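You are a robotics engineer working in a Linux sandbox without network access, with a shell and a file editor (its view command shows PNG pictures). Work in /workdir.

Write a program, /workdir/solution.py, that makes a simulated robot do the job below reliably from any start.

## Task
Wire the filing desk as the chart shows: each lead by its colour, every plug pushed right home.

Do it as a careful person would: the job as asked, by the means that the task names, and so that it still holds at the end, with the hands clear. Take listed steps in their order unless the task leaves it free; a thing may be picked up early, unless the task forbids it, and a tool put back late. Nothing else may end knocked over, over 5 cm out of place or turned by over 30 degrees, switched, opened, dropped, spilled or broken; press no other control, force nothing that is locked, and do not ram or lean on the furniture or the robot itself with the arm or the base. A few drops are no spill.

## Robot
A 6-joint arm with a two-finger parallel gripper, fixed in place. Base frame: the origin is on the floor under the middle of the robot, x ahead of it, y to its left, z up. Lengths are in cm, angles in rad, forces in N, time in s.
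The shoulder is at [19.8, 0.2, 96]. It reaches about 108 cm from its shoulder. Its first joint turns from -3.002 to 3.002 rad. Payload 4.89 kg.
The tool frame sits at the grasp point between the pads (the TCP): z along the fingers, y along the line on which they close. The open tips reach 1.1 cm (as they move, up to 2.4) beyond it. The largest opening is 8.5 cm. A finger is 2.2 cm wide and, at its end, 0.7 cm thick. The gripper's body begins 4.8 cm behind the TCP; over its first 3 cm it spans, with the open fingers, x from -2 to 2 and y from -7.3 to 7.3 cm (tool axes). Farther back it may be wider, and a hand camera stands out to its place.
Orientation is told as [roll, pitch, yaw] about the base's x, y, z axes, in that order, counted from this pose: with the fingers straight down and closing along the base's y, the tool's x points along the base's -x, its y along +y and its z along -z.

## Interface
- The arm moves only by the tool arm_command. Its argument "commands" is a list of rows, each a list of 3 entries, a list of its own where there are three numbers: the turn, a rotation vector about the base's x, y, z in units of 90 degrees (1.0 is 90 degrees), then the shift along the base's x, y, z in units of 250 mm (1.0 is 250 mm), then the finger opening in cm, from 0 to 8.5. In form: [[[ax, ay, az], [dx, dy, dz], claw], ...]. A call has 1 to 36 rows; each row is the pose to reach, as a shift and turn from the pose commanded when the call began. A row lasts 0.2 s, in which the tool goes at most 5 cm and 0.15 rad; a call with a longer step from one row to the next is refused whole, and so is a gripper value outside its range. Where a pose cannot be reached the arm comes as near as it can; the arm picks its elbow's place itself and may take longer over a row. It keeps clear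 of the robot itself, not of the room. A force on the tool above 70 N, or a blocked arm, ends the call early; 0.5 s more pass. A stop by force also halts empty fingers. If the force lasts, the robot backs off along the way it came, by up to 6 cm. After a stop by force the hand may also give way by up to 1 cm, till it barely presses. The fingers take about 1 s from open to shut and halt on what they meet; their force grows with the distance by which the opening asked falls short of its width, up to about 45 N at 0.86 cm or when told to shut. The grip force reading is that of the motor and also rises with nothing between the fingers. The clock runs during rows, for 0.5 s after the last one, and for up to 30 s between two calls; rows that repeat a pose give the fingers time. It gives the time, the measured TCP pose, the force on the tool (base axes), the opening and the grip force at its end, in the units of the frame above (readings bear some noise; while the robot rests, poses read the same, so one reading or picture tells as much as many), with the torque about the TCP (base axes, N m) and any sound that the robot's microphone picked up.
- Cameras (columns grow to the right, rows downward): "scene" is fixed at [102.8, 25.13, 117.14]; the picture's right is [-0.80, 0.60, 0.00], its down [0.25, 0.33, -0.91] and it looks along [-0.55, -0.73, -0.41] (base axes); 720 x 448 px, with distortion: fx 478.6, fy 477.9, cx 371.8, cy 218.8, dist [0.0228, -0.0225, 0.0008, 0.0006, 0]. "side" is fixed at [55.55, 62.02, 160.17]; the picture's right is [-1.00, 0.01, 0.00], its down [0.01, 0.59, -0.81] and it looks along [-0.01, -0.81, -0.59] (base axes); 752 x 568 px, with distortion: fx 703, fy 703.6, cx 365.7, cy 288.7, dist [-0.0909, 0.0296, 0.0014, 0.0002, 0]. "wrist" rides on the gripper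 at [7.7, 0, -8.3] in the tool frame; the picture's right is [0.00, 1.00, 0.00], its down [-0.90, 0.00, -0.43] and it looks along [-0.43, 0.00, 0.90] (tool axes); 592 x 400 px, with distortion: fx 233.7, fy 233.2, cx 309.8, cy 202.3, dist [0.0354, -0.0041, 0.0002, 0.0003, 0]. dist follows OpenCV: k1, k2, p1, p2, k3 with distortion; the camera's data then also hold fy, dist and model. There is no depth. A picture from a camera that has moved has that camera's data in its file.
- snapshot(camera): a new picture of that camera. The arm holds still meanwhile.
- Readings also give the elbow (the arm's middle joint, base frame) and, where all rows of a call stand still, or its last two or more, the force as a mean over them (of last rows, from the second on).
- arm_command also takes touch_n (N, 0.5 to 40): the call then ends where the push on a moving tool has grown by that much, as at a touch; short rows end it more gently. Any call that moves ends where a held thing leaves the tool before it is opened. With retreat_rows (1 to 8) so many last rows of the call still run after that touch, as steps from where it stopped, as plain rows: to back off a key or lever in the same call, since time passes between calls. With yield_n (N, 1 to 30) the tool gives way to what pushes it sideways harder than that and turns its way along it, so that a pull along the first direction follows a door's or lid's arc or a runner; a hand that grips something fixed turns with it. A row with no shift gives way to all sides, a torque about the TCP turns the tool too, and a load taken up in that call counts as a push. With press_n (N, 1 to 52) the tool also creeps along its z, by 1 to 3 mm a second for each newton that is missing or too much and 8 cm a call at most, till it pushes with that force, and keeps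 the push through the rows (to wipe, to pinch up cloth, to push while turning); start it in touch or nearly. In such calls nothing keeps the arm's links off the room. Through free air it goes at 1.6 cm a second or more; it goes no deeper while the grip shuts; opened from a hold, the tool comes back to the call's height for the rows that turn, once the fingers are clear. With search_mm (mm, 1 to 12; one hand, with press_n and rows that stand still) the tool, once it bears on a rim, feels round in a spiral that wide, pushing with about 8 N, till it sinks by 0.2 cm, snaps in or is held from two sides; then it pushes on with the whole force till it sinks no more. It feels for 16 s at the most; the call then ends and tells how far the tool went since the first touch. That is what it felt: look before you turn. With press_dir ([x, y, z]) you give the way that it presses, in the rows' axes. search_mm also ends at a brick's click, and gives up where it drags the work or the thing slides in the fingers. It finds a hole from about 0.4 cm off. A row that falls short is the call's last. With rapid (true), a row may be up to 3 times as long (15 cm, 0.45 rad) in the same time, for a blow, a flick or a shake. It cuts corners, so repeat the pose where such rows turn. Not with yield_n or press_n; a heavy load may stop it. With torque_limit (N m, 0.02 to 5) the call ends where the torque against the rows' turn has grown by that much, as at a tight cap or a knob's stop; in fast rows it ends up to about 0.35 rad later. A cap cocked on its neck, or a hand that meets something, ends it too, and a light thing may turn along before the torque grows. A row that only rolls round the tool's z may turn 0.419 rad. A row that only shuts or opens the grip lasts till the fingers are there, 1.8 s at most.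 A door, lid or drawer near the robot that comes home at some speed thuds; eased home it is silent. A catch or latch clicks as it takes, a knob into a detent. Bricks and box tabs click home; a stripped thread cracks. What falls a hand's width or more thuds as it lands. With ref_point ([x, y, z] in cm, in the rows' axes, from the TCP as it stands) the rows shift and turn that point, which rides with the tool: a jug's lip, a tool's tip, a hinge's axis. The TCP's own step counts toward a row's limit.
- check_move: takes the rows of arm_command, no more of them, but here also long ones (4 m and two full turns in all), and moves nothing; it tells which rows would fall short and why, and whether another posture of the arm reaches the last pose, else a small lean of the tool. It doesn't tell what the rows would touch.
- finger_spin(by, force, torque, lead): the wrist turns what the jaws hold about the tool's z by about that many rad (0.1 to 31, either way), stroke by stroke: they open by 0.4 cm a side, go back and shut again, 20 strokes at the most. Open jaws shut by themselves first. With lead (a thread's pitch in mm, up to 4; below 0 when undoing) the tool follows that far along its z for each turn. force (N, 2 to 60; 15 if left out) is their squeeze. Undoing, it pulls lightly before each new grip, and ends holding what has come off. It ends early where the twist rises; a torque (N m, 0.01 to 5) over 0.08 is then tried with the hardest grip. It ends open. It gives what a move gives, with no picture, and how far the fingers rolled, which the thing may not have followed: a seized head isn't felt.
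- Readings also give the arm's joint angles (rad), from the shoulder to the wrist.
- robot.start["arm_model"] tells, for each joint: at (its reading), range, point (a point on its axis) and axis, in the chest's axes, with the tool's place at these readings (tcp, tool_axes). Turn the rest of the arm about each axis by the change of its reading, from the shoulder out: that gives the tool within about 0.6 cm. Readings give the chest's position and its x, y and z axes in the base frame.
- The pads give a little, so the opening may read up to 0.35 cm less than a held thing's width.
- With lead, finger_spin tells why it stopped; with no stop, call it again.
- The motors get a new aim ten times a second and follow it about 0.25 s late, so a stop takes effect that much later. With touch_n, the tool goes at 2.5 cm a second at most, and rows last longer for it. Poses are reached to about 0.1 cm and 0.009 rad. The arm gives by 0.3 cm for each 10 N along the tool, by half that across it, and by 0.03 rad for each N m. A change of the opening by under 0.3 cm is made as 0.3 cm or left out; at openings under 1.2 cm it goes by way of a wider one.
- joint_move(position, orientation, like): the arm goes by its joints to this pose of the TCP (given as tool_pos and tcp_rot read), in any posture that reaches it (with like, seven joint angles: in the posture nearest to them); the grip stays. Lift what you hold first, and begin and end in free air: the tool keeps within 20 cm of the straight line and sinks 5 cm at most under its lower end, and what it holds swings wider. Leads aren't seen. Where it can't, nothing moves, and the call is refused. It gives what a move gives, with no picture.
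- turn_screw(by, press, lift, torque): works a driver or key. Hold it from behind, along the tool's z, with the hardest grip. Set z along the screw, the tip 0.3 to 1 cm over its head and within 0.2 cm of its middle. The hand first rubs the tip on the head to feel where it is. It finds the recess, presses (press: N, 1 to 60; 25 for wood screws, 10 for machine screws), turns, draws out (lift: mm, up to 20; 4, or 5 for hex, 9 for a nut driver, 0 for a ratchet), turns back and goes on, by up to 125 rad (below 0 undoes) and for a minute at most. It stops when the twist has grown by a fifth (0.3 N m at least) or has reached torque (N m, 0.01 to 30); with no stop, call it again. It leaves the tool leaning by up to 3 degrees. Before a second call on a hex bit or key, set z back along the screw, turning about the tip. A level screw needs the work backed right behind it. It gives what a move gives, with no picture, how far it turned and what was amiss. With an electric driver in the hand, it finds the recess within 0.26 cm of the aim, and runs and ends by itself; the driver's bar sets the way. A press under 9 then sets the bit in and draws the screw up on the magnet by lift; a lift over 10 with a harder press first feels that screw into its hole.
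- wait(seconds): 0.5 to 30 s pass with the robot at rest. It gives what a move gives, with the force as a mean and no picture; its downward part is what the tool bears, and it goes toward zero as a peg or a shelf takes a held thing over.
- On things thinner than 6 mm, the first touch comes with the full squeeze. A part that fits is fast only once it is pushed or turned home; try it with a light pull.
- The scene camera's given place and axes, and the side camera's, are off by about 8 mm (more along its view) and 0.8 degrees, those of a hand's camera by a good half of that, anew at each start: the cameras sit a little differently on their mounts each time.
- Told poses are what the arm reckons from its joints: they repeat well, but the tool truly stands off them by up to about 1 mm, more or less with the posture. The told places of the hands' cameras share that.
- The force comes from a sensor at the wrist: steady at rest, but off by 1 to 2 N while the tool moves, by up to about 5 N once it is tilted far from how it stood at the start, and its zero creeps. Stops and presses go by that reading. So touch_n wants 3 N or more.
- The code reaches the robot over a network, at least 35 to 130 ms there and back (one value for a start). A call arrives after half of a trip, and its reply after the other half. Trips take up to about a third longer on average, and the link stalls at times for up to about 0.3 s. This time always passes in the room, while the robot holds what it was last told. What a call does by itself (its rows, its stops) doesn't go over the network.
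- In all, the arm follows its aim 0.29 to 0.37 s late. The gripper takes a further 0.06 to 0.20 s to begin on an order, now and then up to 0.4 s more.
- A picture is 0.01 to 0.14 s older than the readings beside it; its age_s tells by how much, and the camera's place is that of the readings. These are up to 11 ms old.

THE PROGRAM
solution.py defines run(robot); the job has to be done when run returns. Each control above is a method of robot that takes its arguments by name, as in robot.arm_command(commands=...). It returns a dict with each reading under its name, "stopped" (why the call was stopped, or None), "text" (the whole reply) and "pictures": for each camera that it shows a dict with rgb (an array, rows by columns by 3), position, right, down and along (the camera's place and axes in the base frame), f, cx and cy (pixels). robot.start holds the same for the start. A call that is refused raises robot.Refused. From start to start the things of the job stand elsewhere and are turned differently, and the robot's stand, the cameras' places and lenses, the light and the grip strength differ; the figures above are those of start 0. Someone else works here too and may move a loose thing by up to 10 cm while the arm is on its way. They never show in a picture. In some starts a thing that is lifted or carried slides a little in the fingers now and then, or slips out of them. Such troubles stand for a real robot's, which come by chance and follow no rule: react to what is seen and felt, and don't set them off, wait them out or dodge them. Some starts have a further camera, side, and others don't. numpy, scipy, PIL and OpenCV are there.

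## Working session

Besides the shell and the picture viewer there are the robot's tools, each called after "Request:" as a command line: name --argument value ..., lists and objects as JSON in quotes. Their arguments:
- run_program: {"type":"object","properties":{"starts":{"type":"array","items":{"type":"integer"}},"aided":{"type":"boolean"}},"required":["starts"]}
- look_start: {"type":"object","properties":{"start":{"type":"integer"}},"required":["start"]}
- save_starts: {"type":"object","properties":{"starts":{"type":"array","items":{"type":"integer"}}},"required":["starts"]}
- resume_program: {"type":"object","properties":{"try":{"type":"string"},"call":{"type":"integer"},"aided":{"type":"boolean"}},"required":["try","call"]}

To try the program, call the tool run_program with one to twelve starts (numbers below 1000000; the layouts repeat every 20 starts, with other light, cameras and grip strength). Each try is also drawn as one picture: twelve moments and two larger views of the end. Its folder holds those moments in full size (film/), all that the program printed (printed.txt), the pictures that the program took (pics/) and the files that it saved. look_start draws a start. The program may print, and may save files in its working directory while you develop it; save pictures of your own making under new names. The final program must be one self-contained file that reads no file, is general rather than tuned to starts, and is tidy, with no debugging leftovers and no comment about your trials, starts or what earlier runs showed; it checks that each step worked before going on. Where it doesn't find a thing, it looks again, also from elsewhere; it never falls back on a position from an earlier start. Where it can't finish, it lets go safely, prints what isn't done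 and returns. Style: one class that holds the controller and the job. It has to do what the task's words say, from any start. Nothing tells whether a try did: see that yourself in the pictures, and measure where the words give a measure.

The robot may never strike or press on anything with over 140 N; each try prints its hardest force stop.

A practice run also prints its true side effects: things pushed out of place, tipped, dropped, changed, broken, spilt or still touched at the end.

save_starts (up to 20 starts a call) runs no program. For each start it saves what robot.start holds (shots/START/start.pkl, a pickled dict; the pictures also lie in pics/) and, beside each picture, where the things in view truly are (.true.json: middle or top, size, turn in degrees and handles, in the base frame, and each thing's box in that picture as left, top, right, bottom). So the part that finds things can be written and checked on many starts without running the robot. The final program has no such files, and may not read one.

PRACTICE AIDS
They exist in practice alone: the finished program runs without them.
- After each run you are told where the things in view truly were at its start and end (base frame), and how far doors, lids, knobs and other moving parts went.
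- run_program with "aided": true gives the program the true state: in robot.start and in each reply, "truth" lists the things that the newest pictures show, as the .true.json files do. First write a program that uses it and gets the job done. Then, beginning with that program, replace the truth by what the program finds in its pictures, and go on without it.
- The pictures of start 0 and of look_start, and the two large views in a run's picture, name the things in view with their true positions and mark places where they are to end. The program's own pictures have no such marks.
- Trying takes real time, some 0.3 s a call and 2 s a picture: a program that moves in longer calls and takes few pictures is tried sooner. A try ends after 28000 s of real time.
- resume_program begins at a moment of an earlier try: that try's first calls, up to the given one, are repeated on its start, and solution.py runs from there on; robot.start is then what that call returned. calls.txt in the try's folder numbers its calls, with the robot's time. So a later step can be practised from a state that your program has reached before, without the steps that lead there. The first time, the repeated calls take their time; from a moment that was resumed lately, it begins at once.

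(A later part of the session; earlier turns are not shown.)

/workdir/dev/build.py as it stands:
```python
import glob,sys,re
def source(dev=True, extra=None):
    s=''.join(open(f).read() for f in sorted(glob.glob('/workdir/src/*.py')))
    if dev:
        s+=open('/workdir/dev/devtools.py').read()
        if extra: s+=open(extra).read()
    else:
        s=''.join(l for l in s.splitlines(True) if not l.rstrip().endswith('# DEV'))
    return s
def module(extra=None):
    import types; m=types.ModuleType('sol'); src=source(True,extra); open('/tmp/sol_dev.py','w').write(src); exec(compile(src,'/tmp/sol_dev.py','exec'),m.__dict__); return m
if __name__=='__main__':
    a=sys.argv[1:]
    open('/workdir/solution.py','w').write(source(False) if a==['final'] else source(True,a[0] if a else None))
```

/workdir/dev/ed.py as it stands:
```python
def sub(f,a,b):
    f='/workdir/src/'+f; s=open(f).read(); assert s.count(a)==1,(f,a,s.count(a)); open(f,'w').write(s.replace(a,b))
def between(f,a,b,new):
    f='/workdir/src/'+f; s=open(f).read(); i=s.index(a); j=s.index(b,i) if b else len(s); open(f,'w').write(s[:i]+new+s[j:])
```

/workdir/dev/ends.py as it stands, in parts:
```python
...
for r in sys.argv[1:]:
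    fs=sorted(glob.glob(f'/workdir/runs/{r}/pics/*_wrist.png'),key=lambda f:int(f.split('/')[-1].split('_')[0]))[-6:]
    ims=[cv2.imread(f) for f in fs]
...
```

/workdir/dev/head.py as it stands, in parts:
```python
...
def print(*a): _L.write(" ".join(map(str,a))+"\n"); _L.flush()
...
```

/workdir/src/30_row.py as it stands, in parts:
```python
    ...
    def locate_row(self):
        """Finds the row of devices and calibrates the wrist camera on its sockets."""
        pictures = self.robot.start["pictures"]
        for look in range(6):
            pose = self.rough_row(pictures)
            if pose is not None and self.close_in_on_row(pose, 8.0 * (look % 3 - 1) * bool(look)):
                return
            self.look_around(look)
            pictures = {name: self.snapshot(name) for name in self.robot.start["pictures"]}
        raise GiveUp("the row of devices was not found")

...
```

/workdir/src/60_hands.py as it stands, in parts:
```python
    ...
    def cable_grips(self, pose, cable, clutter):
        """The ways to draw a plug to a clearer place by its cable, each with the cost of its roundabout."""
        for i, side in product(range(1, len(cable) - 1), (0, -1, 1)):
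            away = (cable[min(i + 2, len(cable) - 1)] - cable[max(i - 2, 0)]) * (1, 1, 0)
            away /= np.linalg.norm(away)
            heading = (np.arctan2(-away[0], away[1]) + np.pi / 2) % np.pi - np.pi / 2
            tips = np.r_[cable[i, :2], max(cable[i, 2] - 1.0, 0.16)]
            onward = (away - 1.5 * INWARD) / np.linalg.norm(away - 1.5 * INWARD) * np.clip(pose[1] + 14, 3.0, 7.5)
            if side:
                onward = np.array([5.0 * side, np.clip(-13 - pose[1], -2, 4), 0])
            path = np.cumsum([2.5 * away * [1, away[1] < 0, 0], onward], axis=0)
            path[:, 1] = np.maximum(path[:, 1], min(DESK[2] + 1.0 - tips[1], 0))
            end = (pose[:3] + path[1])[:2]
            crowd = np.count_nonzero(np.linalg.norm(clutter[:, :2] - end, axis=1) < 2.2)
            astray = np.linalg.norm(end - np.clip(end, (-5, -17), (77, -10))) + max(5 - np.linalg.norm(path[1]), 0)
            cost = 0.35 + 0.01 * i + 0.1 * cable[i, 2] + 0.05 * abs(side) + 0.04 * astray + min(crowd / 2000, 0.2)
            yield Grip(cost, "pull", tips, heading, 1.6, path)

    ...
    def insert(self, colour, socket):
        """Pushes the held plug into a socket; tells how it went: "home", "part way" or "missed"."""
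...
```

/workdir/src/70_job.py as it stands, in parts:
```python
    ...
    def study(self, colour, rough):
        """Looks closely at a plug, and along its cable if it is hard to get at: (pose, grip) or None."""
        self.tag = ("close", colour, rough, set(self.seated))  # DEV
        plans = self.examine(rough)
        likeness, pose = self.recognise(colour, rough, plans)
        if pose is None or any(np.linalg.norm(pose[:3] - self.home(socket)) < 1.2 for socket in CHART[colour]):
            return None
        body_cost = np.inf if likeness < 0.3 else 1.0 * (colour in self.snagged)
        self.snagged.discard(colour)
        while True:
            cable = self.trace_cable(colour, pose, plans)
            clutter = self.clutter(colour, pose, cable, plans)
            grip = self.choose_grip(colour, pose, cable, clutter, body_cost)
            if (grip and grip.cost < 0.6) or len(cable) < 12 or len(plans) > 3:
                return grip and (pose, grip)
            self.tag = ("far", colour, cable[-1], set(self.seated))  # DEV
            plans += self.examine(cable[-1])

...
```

View /workdir/view/a.jpg

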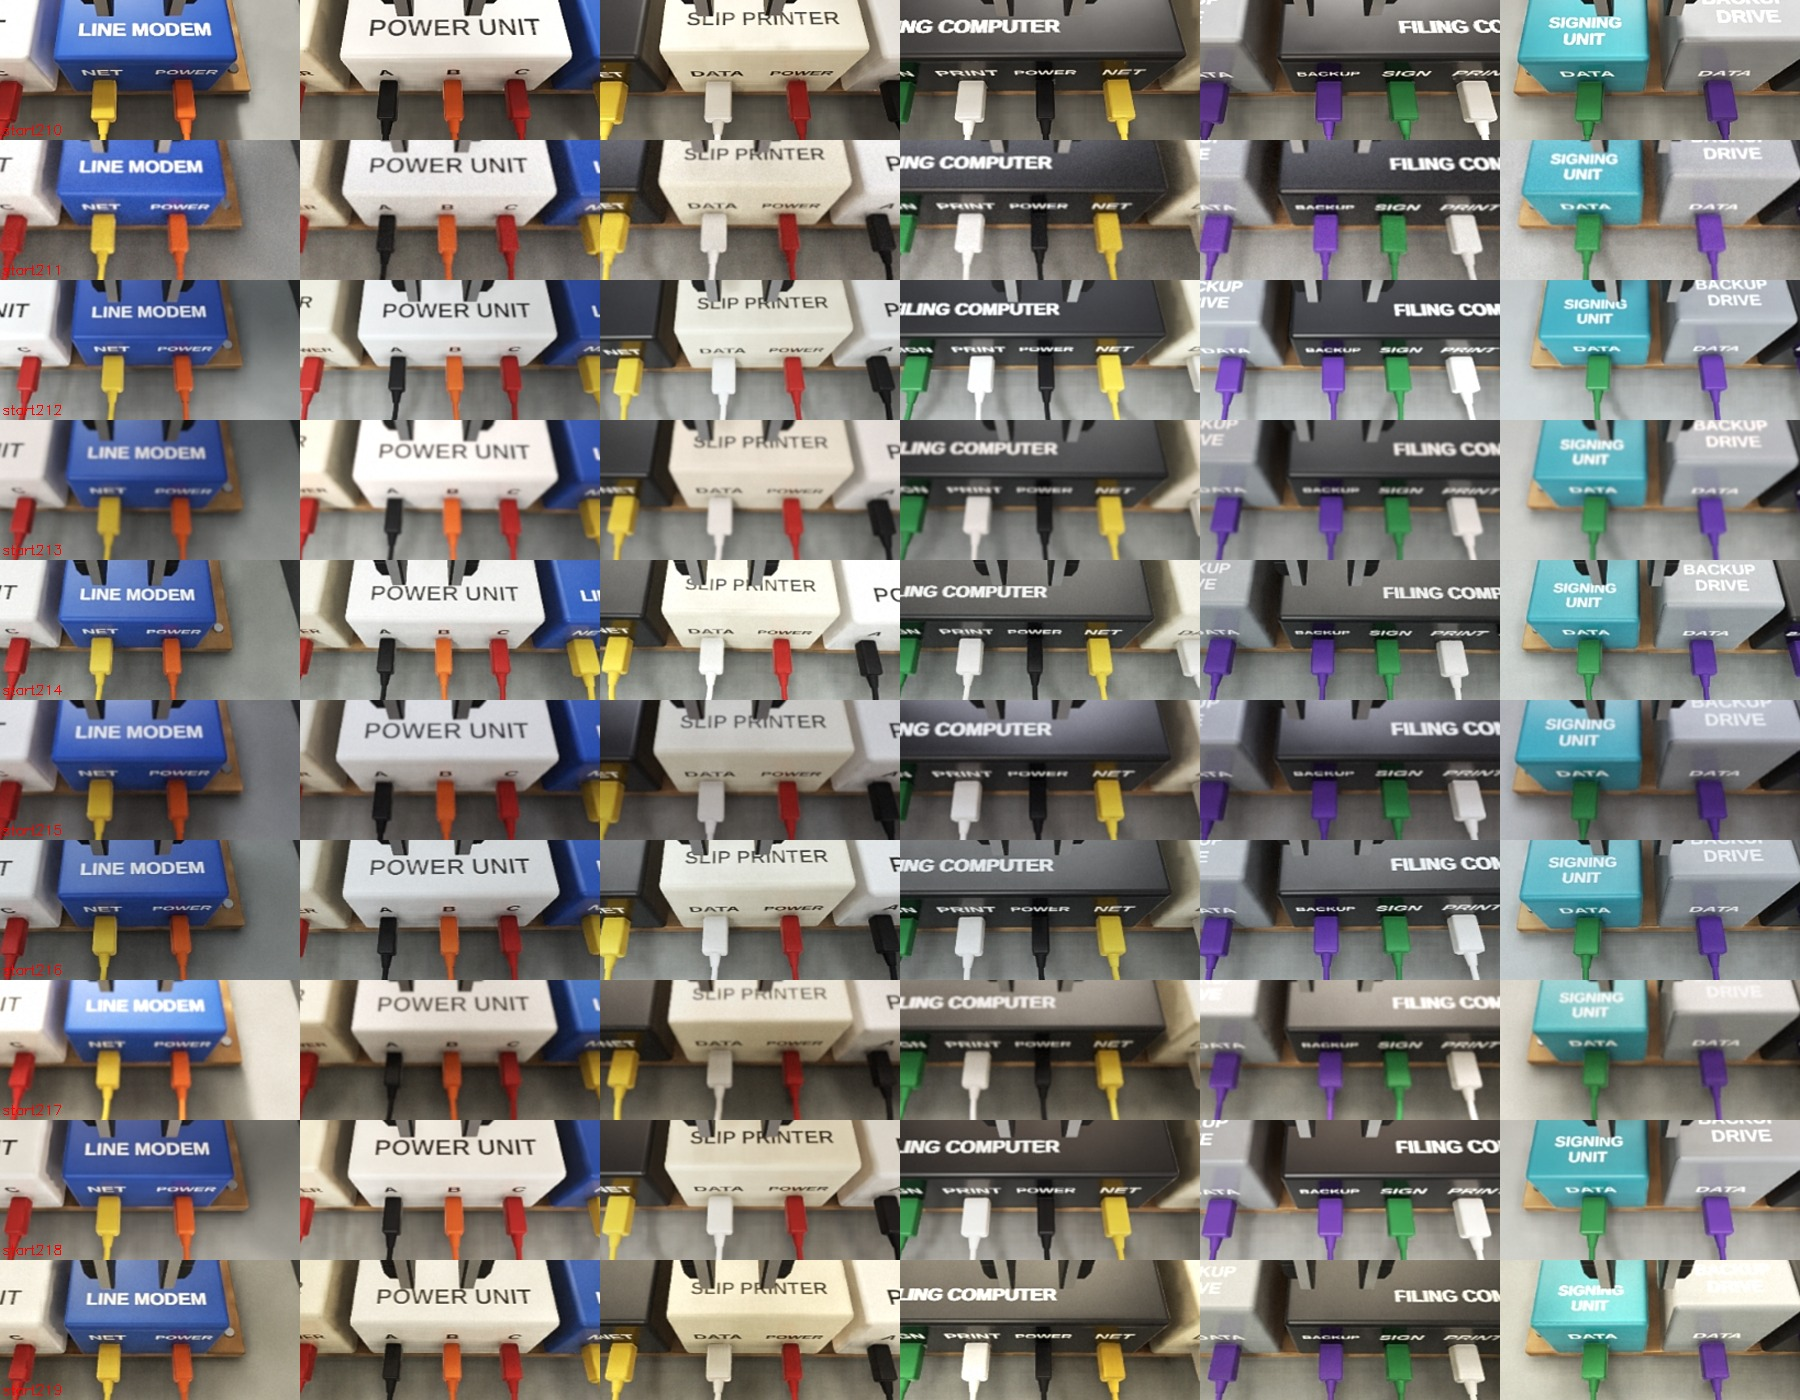

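View /workdir/runs/023_start213/film.png

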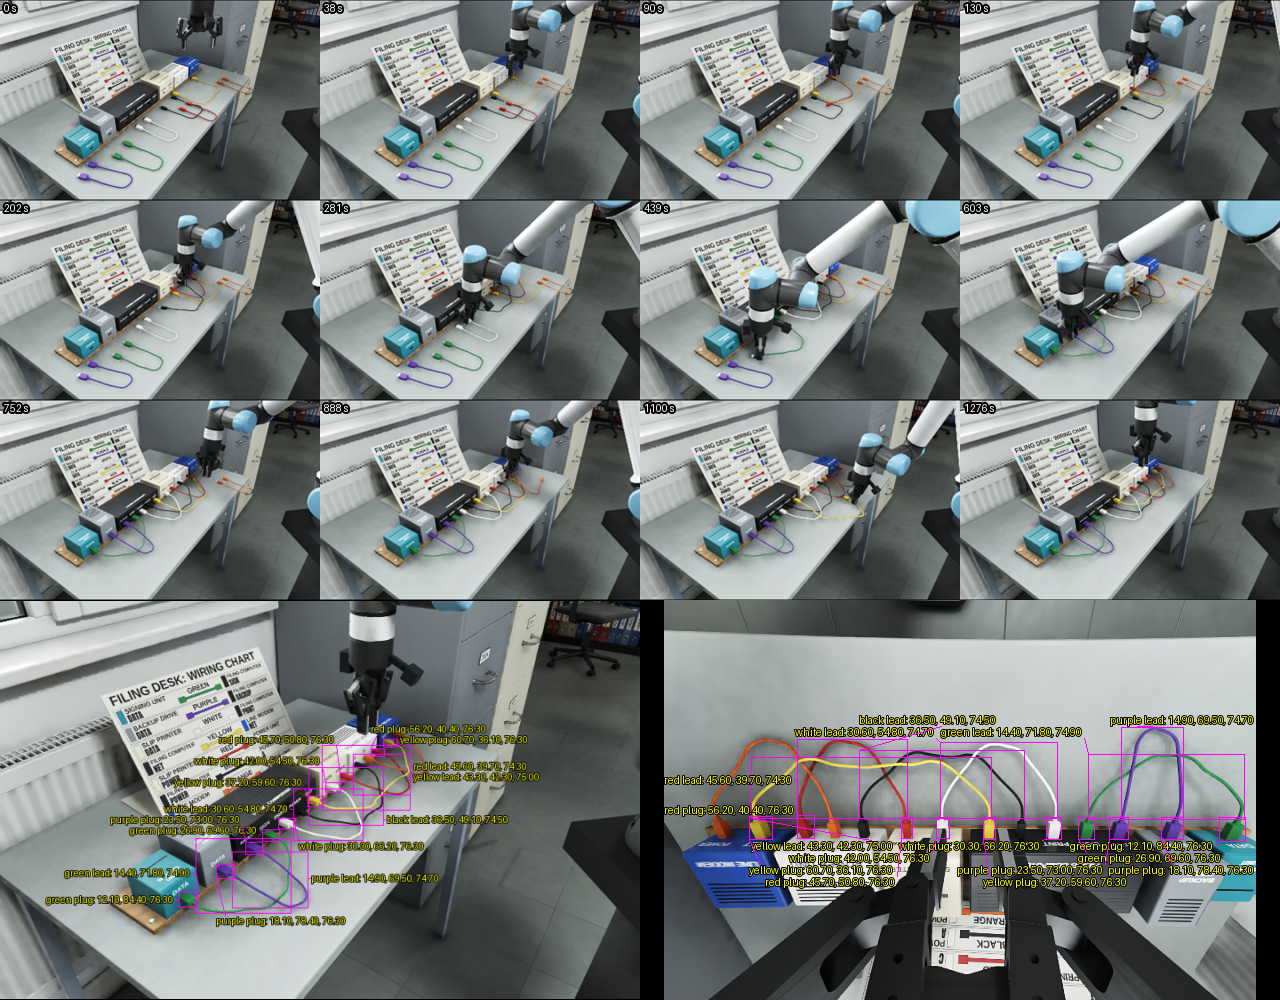

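```bash
cd /workdir && grep snapshot runs/023_start213/calls.txt | awk '{printf "%s:%s ",$1,$2}' | tail -c 1100; echo; python3 - <<'EOF'
import glob,cv2,numpy as np
r='/workdir/runs/023_start213'
fs=sorted(glob.glob(r+'/pics/*_wrist.png'),key=lambda f:int(f.split('/')[-1].split('_')[0]))
ts=[l.split()[1] for l in open(r+'/calls.txt') if 'snapshot' in l]
print(len(fs),len(ts))
fs=fs[-len(ts):]
sel=[(t,f) for t,f in zip(ts,fs) if 660<float(t)<1210]
print(len(sel))
sel=sel[::2][:36]
ims=[]
for t,f in sel:
    im=cv2.imread(f); h,w=im.shape[:2]
    c=cv2.resize(im[:int(h*0.62),int(w*0.17):int(w*0.83)][::-1,::-1],(300,190),interpolation=cv2.INTER_AREA).copy()
    cv2.putText(c,t,(2,184),0,0.5,(0,0,255),1); ims.append(c)
while len(ims)%6: ims.append(0*ims[0])
cv2.imwrite('/workdir/view/a.jpg',np.vstack([np.hstack(ims[i:i+6]) for i in range(0,len(ims),6)]),[1,90])
EOF
```

```text
73:561.9 375:563.8 377:565.4 403:611.1 405:613.3 407:615.6 409:617.4 411:618.9 413:621.3 415:623.1 417:624.8 425:645.1 427:646.7 429:648.3 431:650.1 433:651.8 460:697.4 462:699.2 464:701.1 466:702.5 468:704.7 470:706.5 472:708.3 479:726.5 481:728.2 483:730.1 485:731.6 487:733.7 489:735.5 491:737.2 498:754.9 500:756.6 502:758.5 504:760.0 506:762.1 508:764.0 510:765.7 517:784.0 519:785.9 521:788.0 523:789.9 525:791.6 527:793.5 530:795.2 571:856.9 573:859.1 575:860.7 577:862.5 579:864.2 606:909.4 608:910.9 610:912.8 612:914.4 639:960.7 641:962.4 643:964.3 645:965.7 647:968.0 649:970.0 651:971.7 658:989.8 660:991.5 662:993.4 664:995.8 666:998.8 668:1000.7 670:1002.7 677:1021.0 679:1022.7 681:1024.5 683:1026.2 685:1028.3 687:1030.2 689:1031.8 696:1050.3 698:1052.1 700:1054.0 702:1055.4 704:1057.5 706:1059.4 708:1061.2 716:1083.9 718:1085.4 720:1087.3 722:1088.9 730:1108.2 732:1110.3 734:1112.3 736:1114.1 738:1115.8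 740:1117.7 743:1119.7 771:1161.6 773:1163.2 775:1165.3 777:1168.3 779:1172.1 781:1173.9 783:1176.0 785:1177.6 812:1223.8 814:1225.5 816:1227.2 818:1229.0 820:1230.8 823:1232.8 
173 172
84
```

View /workdir/view/a.jpg

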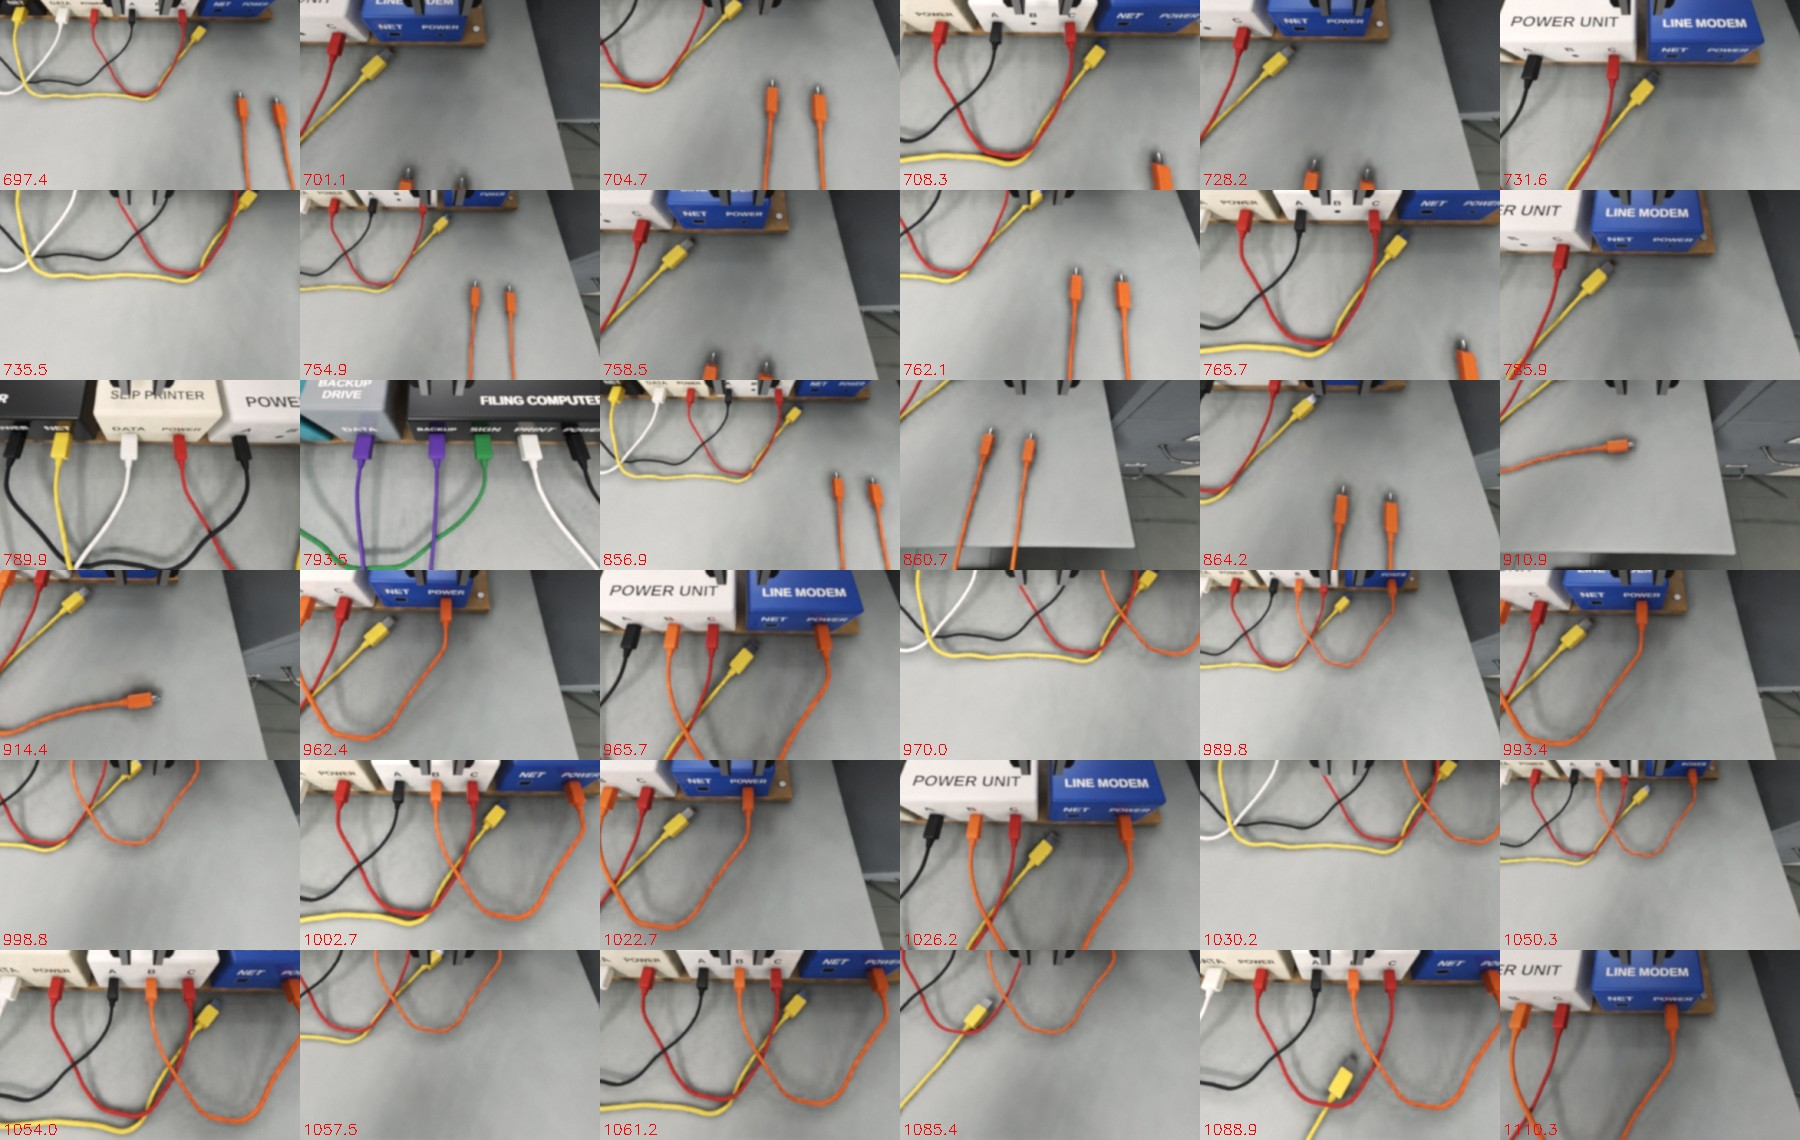

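```bash
cd /workdir && sed -n '472,479p;491,498p;510,517p;651,658p;708,716p' runs/023_start213/calls.txt | tr '\n' ';'; python3 dev/build.py; cat dev/devtools.py; cat dev/res.py; cat dev/cl.py
```

```text
472 708.3 s snapshot;473 712.3 s arm_command;474 715.5 s arm_command;475 716.9 s arm_command;476 718.2 s arm_command;477 723.3 s arm_command;478 726.4 s arm_command;479 726.5 s snapshot;491 737.2 s snapshot;492 741.0 s arm_command;493 744.1 s arm_command;494 745.5 s arm_command;495 746.9 s arm_command;496 751.9 s arm_command;497 754.8 s arm_command;498 754.9 s snapshot;510 765.7 s snapshot;511 769.6 s arm_command;512 772.8 s arm_command;513 774.4 s arm_command;514 775.7 s arm_command;515 780.7 s arm_command;516 783.9 s arm_command;517 784.0 s snapshot;651 971.7 s snapshot;652 975.7 s arm_command;653 978.8 s arm_command;654 980.2 s arm_command;655 981.5 s arm_command;656 986.5 s arm_command;657 989.7 s arm_command;658 989.8 s snapshot;708 1061.2 s snapshot;709 1065.2 s arm_command;710 1068.1 s arm_command;711 1069.7 s arm_command;712 1075.2 s arm_command;713 1076.6 s arm_command;714 1081.6 s arm_command;715 1083.8 s arm_command;716 1083.9 s snapshot;
import pickle as _pickle, time as _time
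_LOG=[None]
def _note(self,*a):
    if not hasattr(self,'robot'):
        if getattr(self,'verbose',True): print(*a)
        return
    if _LOG[0] is None: _LOG[0]=open('log.txt','w')
    _LOG[0].write('%6.1f c%d '%(self.reply.get('time_s',0),getattr(self,'_calls',0))+' '.join(map(str,a))+'\n'); _LOG[0].flush()
DeskWirer.note=_note
np.set_printoptions(suppress=True,precision=3,linewidth=200)
def _trace(self,rows,options):
    self._calls=getattr(self,'_calls',0)+1
    p,R=self.pose(); q,Q=self.pose(True)
    self.note('   mv',len(rows),q.round(2),'err',(p-q).round(2),Rotation.from_matrix(R@Q.T).as_rotvec().round(3),'F',self.force().round(1),'w',self.reply['grip_width'],self.reply['grasp_force'],self.reply.get('heard') or '',self.reply['stopped'] or '',options or '')
DeskWirer.trace=_trace
def _keep(self,picture,camera):
    self._calls=getattr(self,'_calls',0)+1
    rec={k:v for k,v in picture.items() if k!='rgb'}
    rec.update(call=self._calls,cam=camera,row=self.row_pose.copy(),mount=self.mount.copy(),tool=self.base_pose(),width=self.reply['grip_width'],joints=self.reply['joint angles'],tag=getattr(self,'tag',''))
    with open('shots.pkl','ab') as f: _pickle.dump(rec,f)
DeskWirer.keep=_keep
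# res.py run call extra.py : build a solution that resumes with the calibration of that run
import sys,re,pickle; sys.path.insert(0,'/workdir/dev')
import build
run,call=sys.argv[1],int(sys.argv[2])
recs=[]
with open(f'/workdir/runs/{run}/shots.pkl','rb') as f:
    while True:
        try: recs.append(pickle.load(f))
        except EOFError: break
r=recs[-1]; seated=set()
for l in open(f'/workdir/runs/{run}/log.txt'):
    m=re.match(r'\s*[\d.]+ c(\d+) PLUG \w+ (.*) True',l)
    if m and int(m.group(1))<=call: seated.add(m.group(2))
s=build.source(True,sys.argv[3] if len(sys.argv)>3 else None)
s+=f'''
def _resume(self):
    self.set_row({r['row'].tolist()}); self.mount=np.array({r['mount'].tolist()}); self.seated={seated or 'set()'}; self._calls={call}
    self.opening=0.0 if self.reply['grasp_force']>15 else round(self.reply['grip_width'],1)
DeskWirer.locate_row=_resume
'''
open('/workdir/solution.py','w').write(s)
# show the close looks of given calls: cl.py run call call ...
import sys,time; sys.path.insert(0,'dev')
import build; from common import *
M=build.module(); w=M.DeskWirer(); w.seated=set(); w.misses=M.defaultdict(list)
ims=[]
S=None
for a in sys.argv[1:]:
    if not a.isdigit(): S=shots('/workdir/runs/'+a); continue
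    rs=[r for r in S if r['call']<=int(a) and r['tag'][:1]==('close',)][-3:]
    _,colour,rough=rs[0]['tag'][:3]; vw(w,rs[0]); w.seated=rs[0]['tag'][3] if len(rs[0]['tag'])>3 else set()
    t=time.time()
    plans=[w.plan(r,rough[:2]-(12,12),rough[:2]+(12,9),0.08) for r in rs]
    lk,pose=w.recognise(colour,rough,plans); g=None
    if pose is not None:
        cable=w.trace_cable(colour,pose,plans); cl=w.clutter(colour,pose,cable,plans); g=w.choose_grip(colour,pose,cable,cl,0)
        print(a,g and (g.purpose,g.tips.round(1)),round(time.time()-t,1))
    for k,pl in enumerate(plans):
        im=np.clip(pl['rgb'],0,255).astype(np.uint8)
        if pose is not None:
            W,H,L,_=w.plug_size(colour)
            c=w.on_plan(pl,w.plug_points(pose,w.box_corners((-W/2,-L/2,-H/2),(W/2,L/2,H/2))))
            cv2.polylines(im,[cv2.convexHull((c*8).astype(np.int32))],True,(255,0,255),1,cv2.LINE_AA,3)
            for q in w.on_plan(pl,cable): cv2.circle(im,tuple(q.round().astype(int)),1,(0,255,255),-1)
        ims+=[im[::-1]]
    ims.append(paint(plans[0])[::-1])
    top=np.zeros_like(im)
    if pose is not None:
        P=lambda p:((np.asarray(p)[...,:2]-pl['low'])/0.08).round().astype(np.int32)
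        lut=cv2.applyColorMap(np.arange(256,dtype=np.uint8)[None],cv2.COLORMAP_JET)[0,:,::-1]
        for p in cl[np.argsort(cl[:,2])]: cv2.circle(top,tuple(P(p)),1,lut[int(30+p[2]*45)].tolist(),-1)
        cv2.polylines(top,[cv2.convexHull(P(w.plug_points(pose,w.box_corners((-W/2,-L/2,0),(W/2,L/2,0))))),P(cable)],False,(255,0,255),1)
        if g:
            r,f=w.facing(g.heading)
            for s in (-1,1): cv2.polylines(top,[P([g.tips+s*r*(g.opening/2+u)+f*v for u,v in ((0,-1.1),(.7,-1.1),(.7,1.1),(0,1.1))])],True,(255,255,255),1)
    ims.append(top[::-1])
mont(ims,5)
```

Request:
run_program --starts '[213]'

```text
start 213: the program ran to its end; ended at 1117 s after 746 calls; force stops 0; side effects: none; picture: runs/024_start213/film.png
truly, at the start (base frame, cm): green lead middle [8.0, 67.7, 72.8]; green plug middle [10.8, 77.1, 73.0], turned -36.0 degrees; green plug middle [16.0, 73.2, 73.0], turned -36.0 degrees; purple lead middle [2.3, 78.5, 72.8]; purple plug middle [4.2, 87.5, 73.0], turned -28.0 degrees; purple plug middle [8.6, 85.2, 73.0], turned -28.0 degrees; white lead middle [20.3, 59.9, 72.8]; white plug middle [24.4, 68.4, 73.0], turned -43.0 degrees; white plug middle [28.4, 64.6, 73.0], turned -43.0 degrees; yellow lead middle [44.3, 35.1, 72.7]; yellow plug middle [45.8, 49.3, 73.1], turned -45.0 degrees; yellow plug middle [58.5, 36.6, 73.1], turned -45.0 degrees; red lead middle [28.7, 40.7, 73.0]; red plug middle [33.0, 49.0, 73.1], turned -44.0 degrees; red plug middle [36.7, 45.2, 73.1], turned -43.0 degrees; black lead middle [32.8, 46.3, 72.8]
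truly, at the end (base frame, cm): green lead middle [14.4, 71.8, 74.9]; green plug middle [12.1, 84.4, 76.3], turned -45.0 degrees; green plug middle [26.9, 69.6, 76.3], turned -45.0 degrees; purple lead middle [14.9, 69.5, 74.7]; purple plug middle [18.1, 78.4, 76.3], turned -45.0 degrees; purple plug middle [23.5, 73.0, 76.3], turned -45.0 degrees; white lead middle [30.6, 54.8, 74.7]; white plug middle [30.3, 66.2, 76.3], turned -45.0 degrees; white plug middle [42.0, 54.5, 76.3], turned -45.0 degrees; yellow lead middle [43.2, 42.4, 74.9]; yellow plug middle [37.2, 59.6, 76.3], turned -45.0 degrees; yellow plug middle [60.7, 36.1, 76.3], turned -45.0 degrees; red lead middle [45.5, 39.8, 74.3]; red plug middle [45.7, 50.8, 76.3], turned -45.0 degrees; red plug middle [56.2, 40.4, 76.3], turned -45.0 degrees; black lead middle [36.5, 49.1, 74.5]
```

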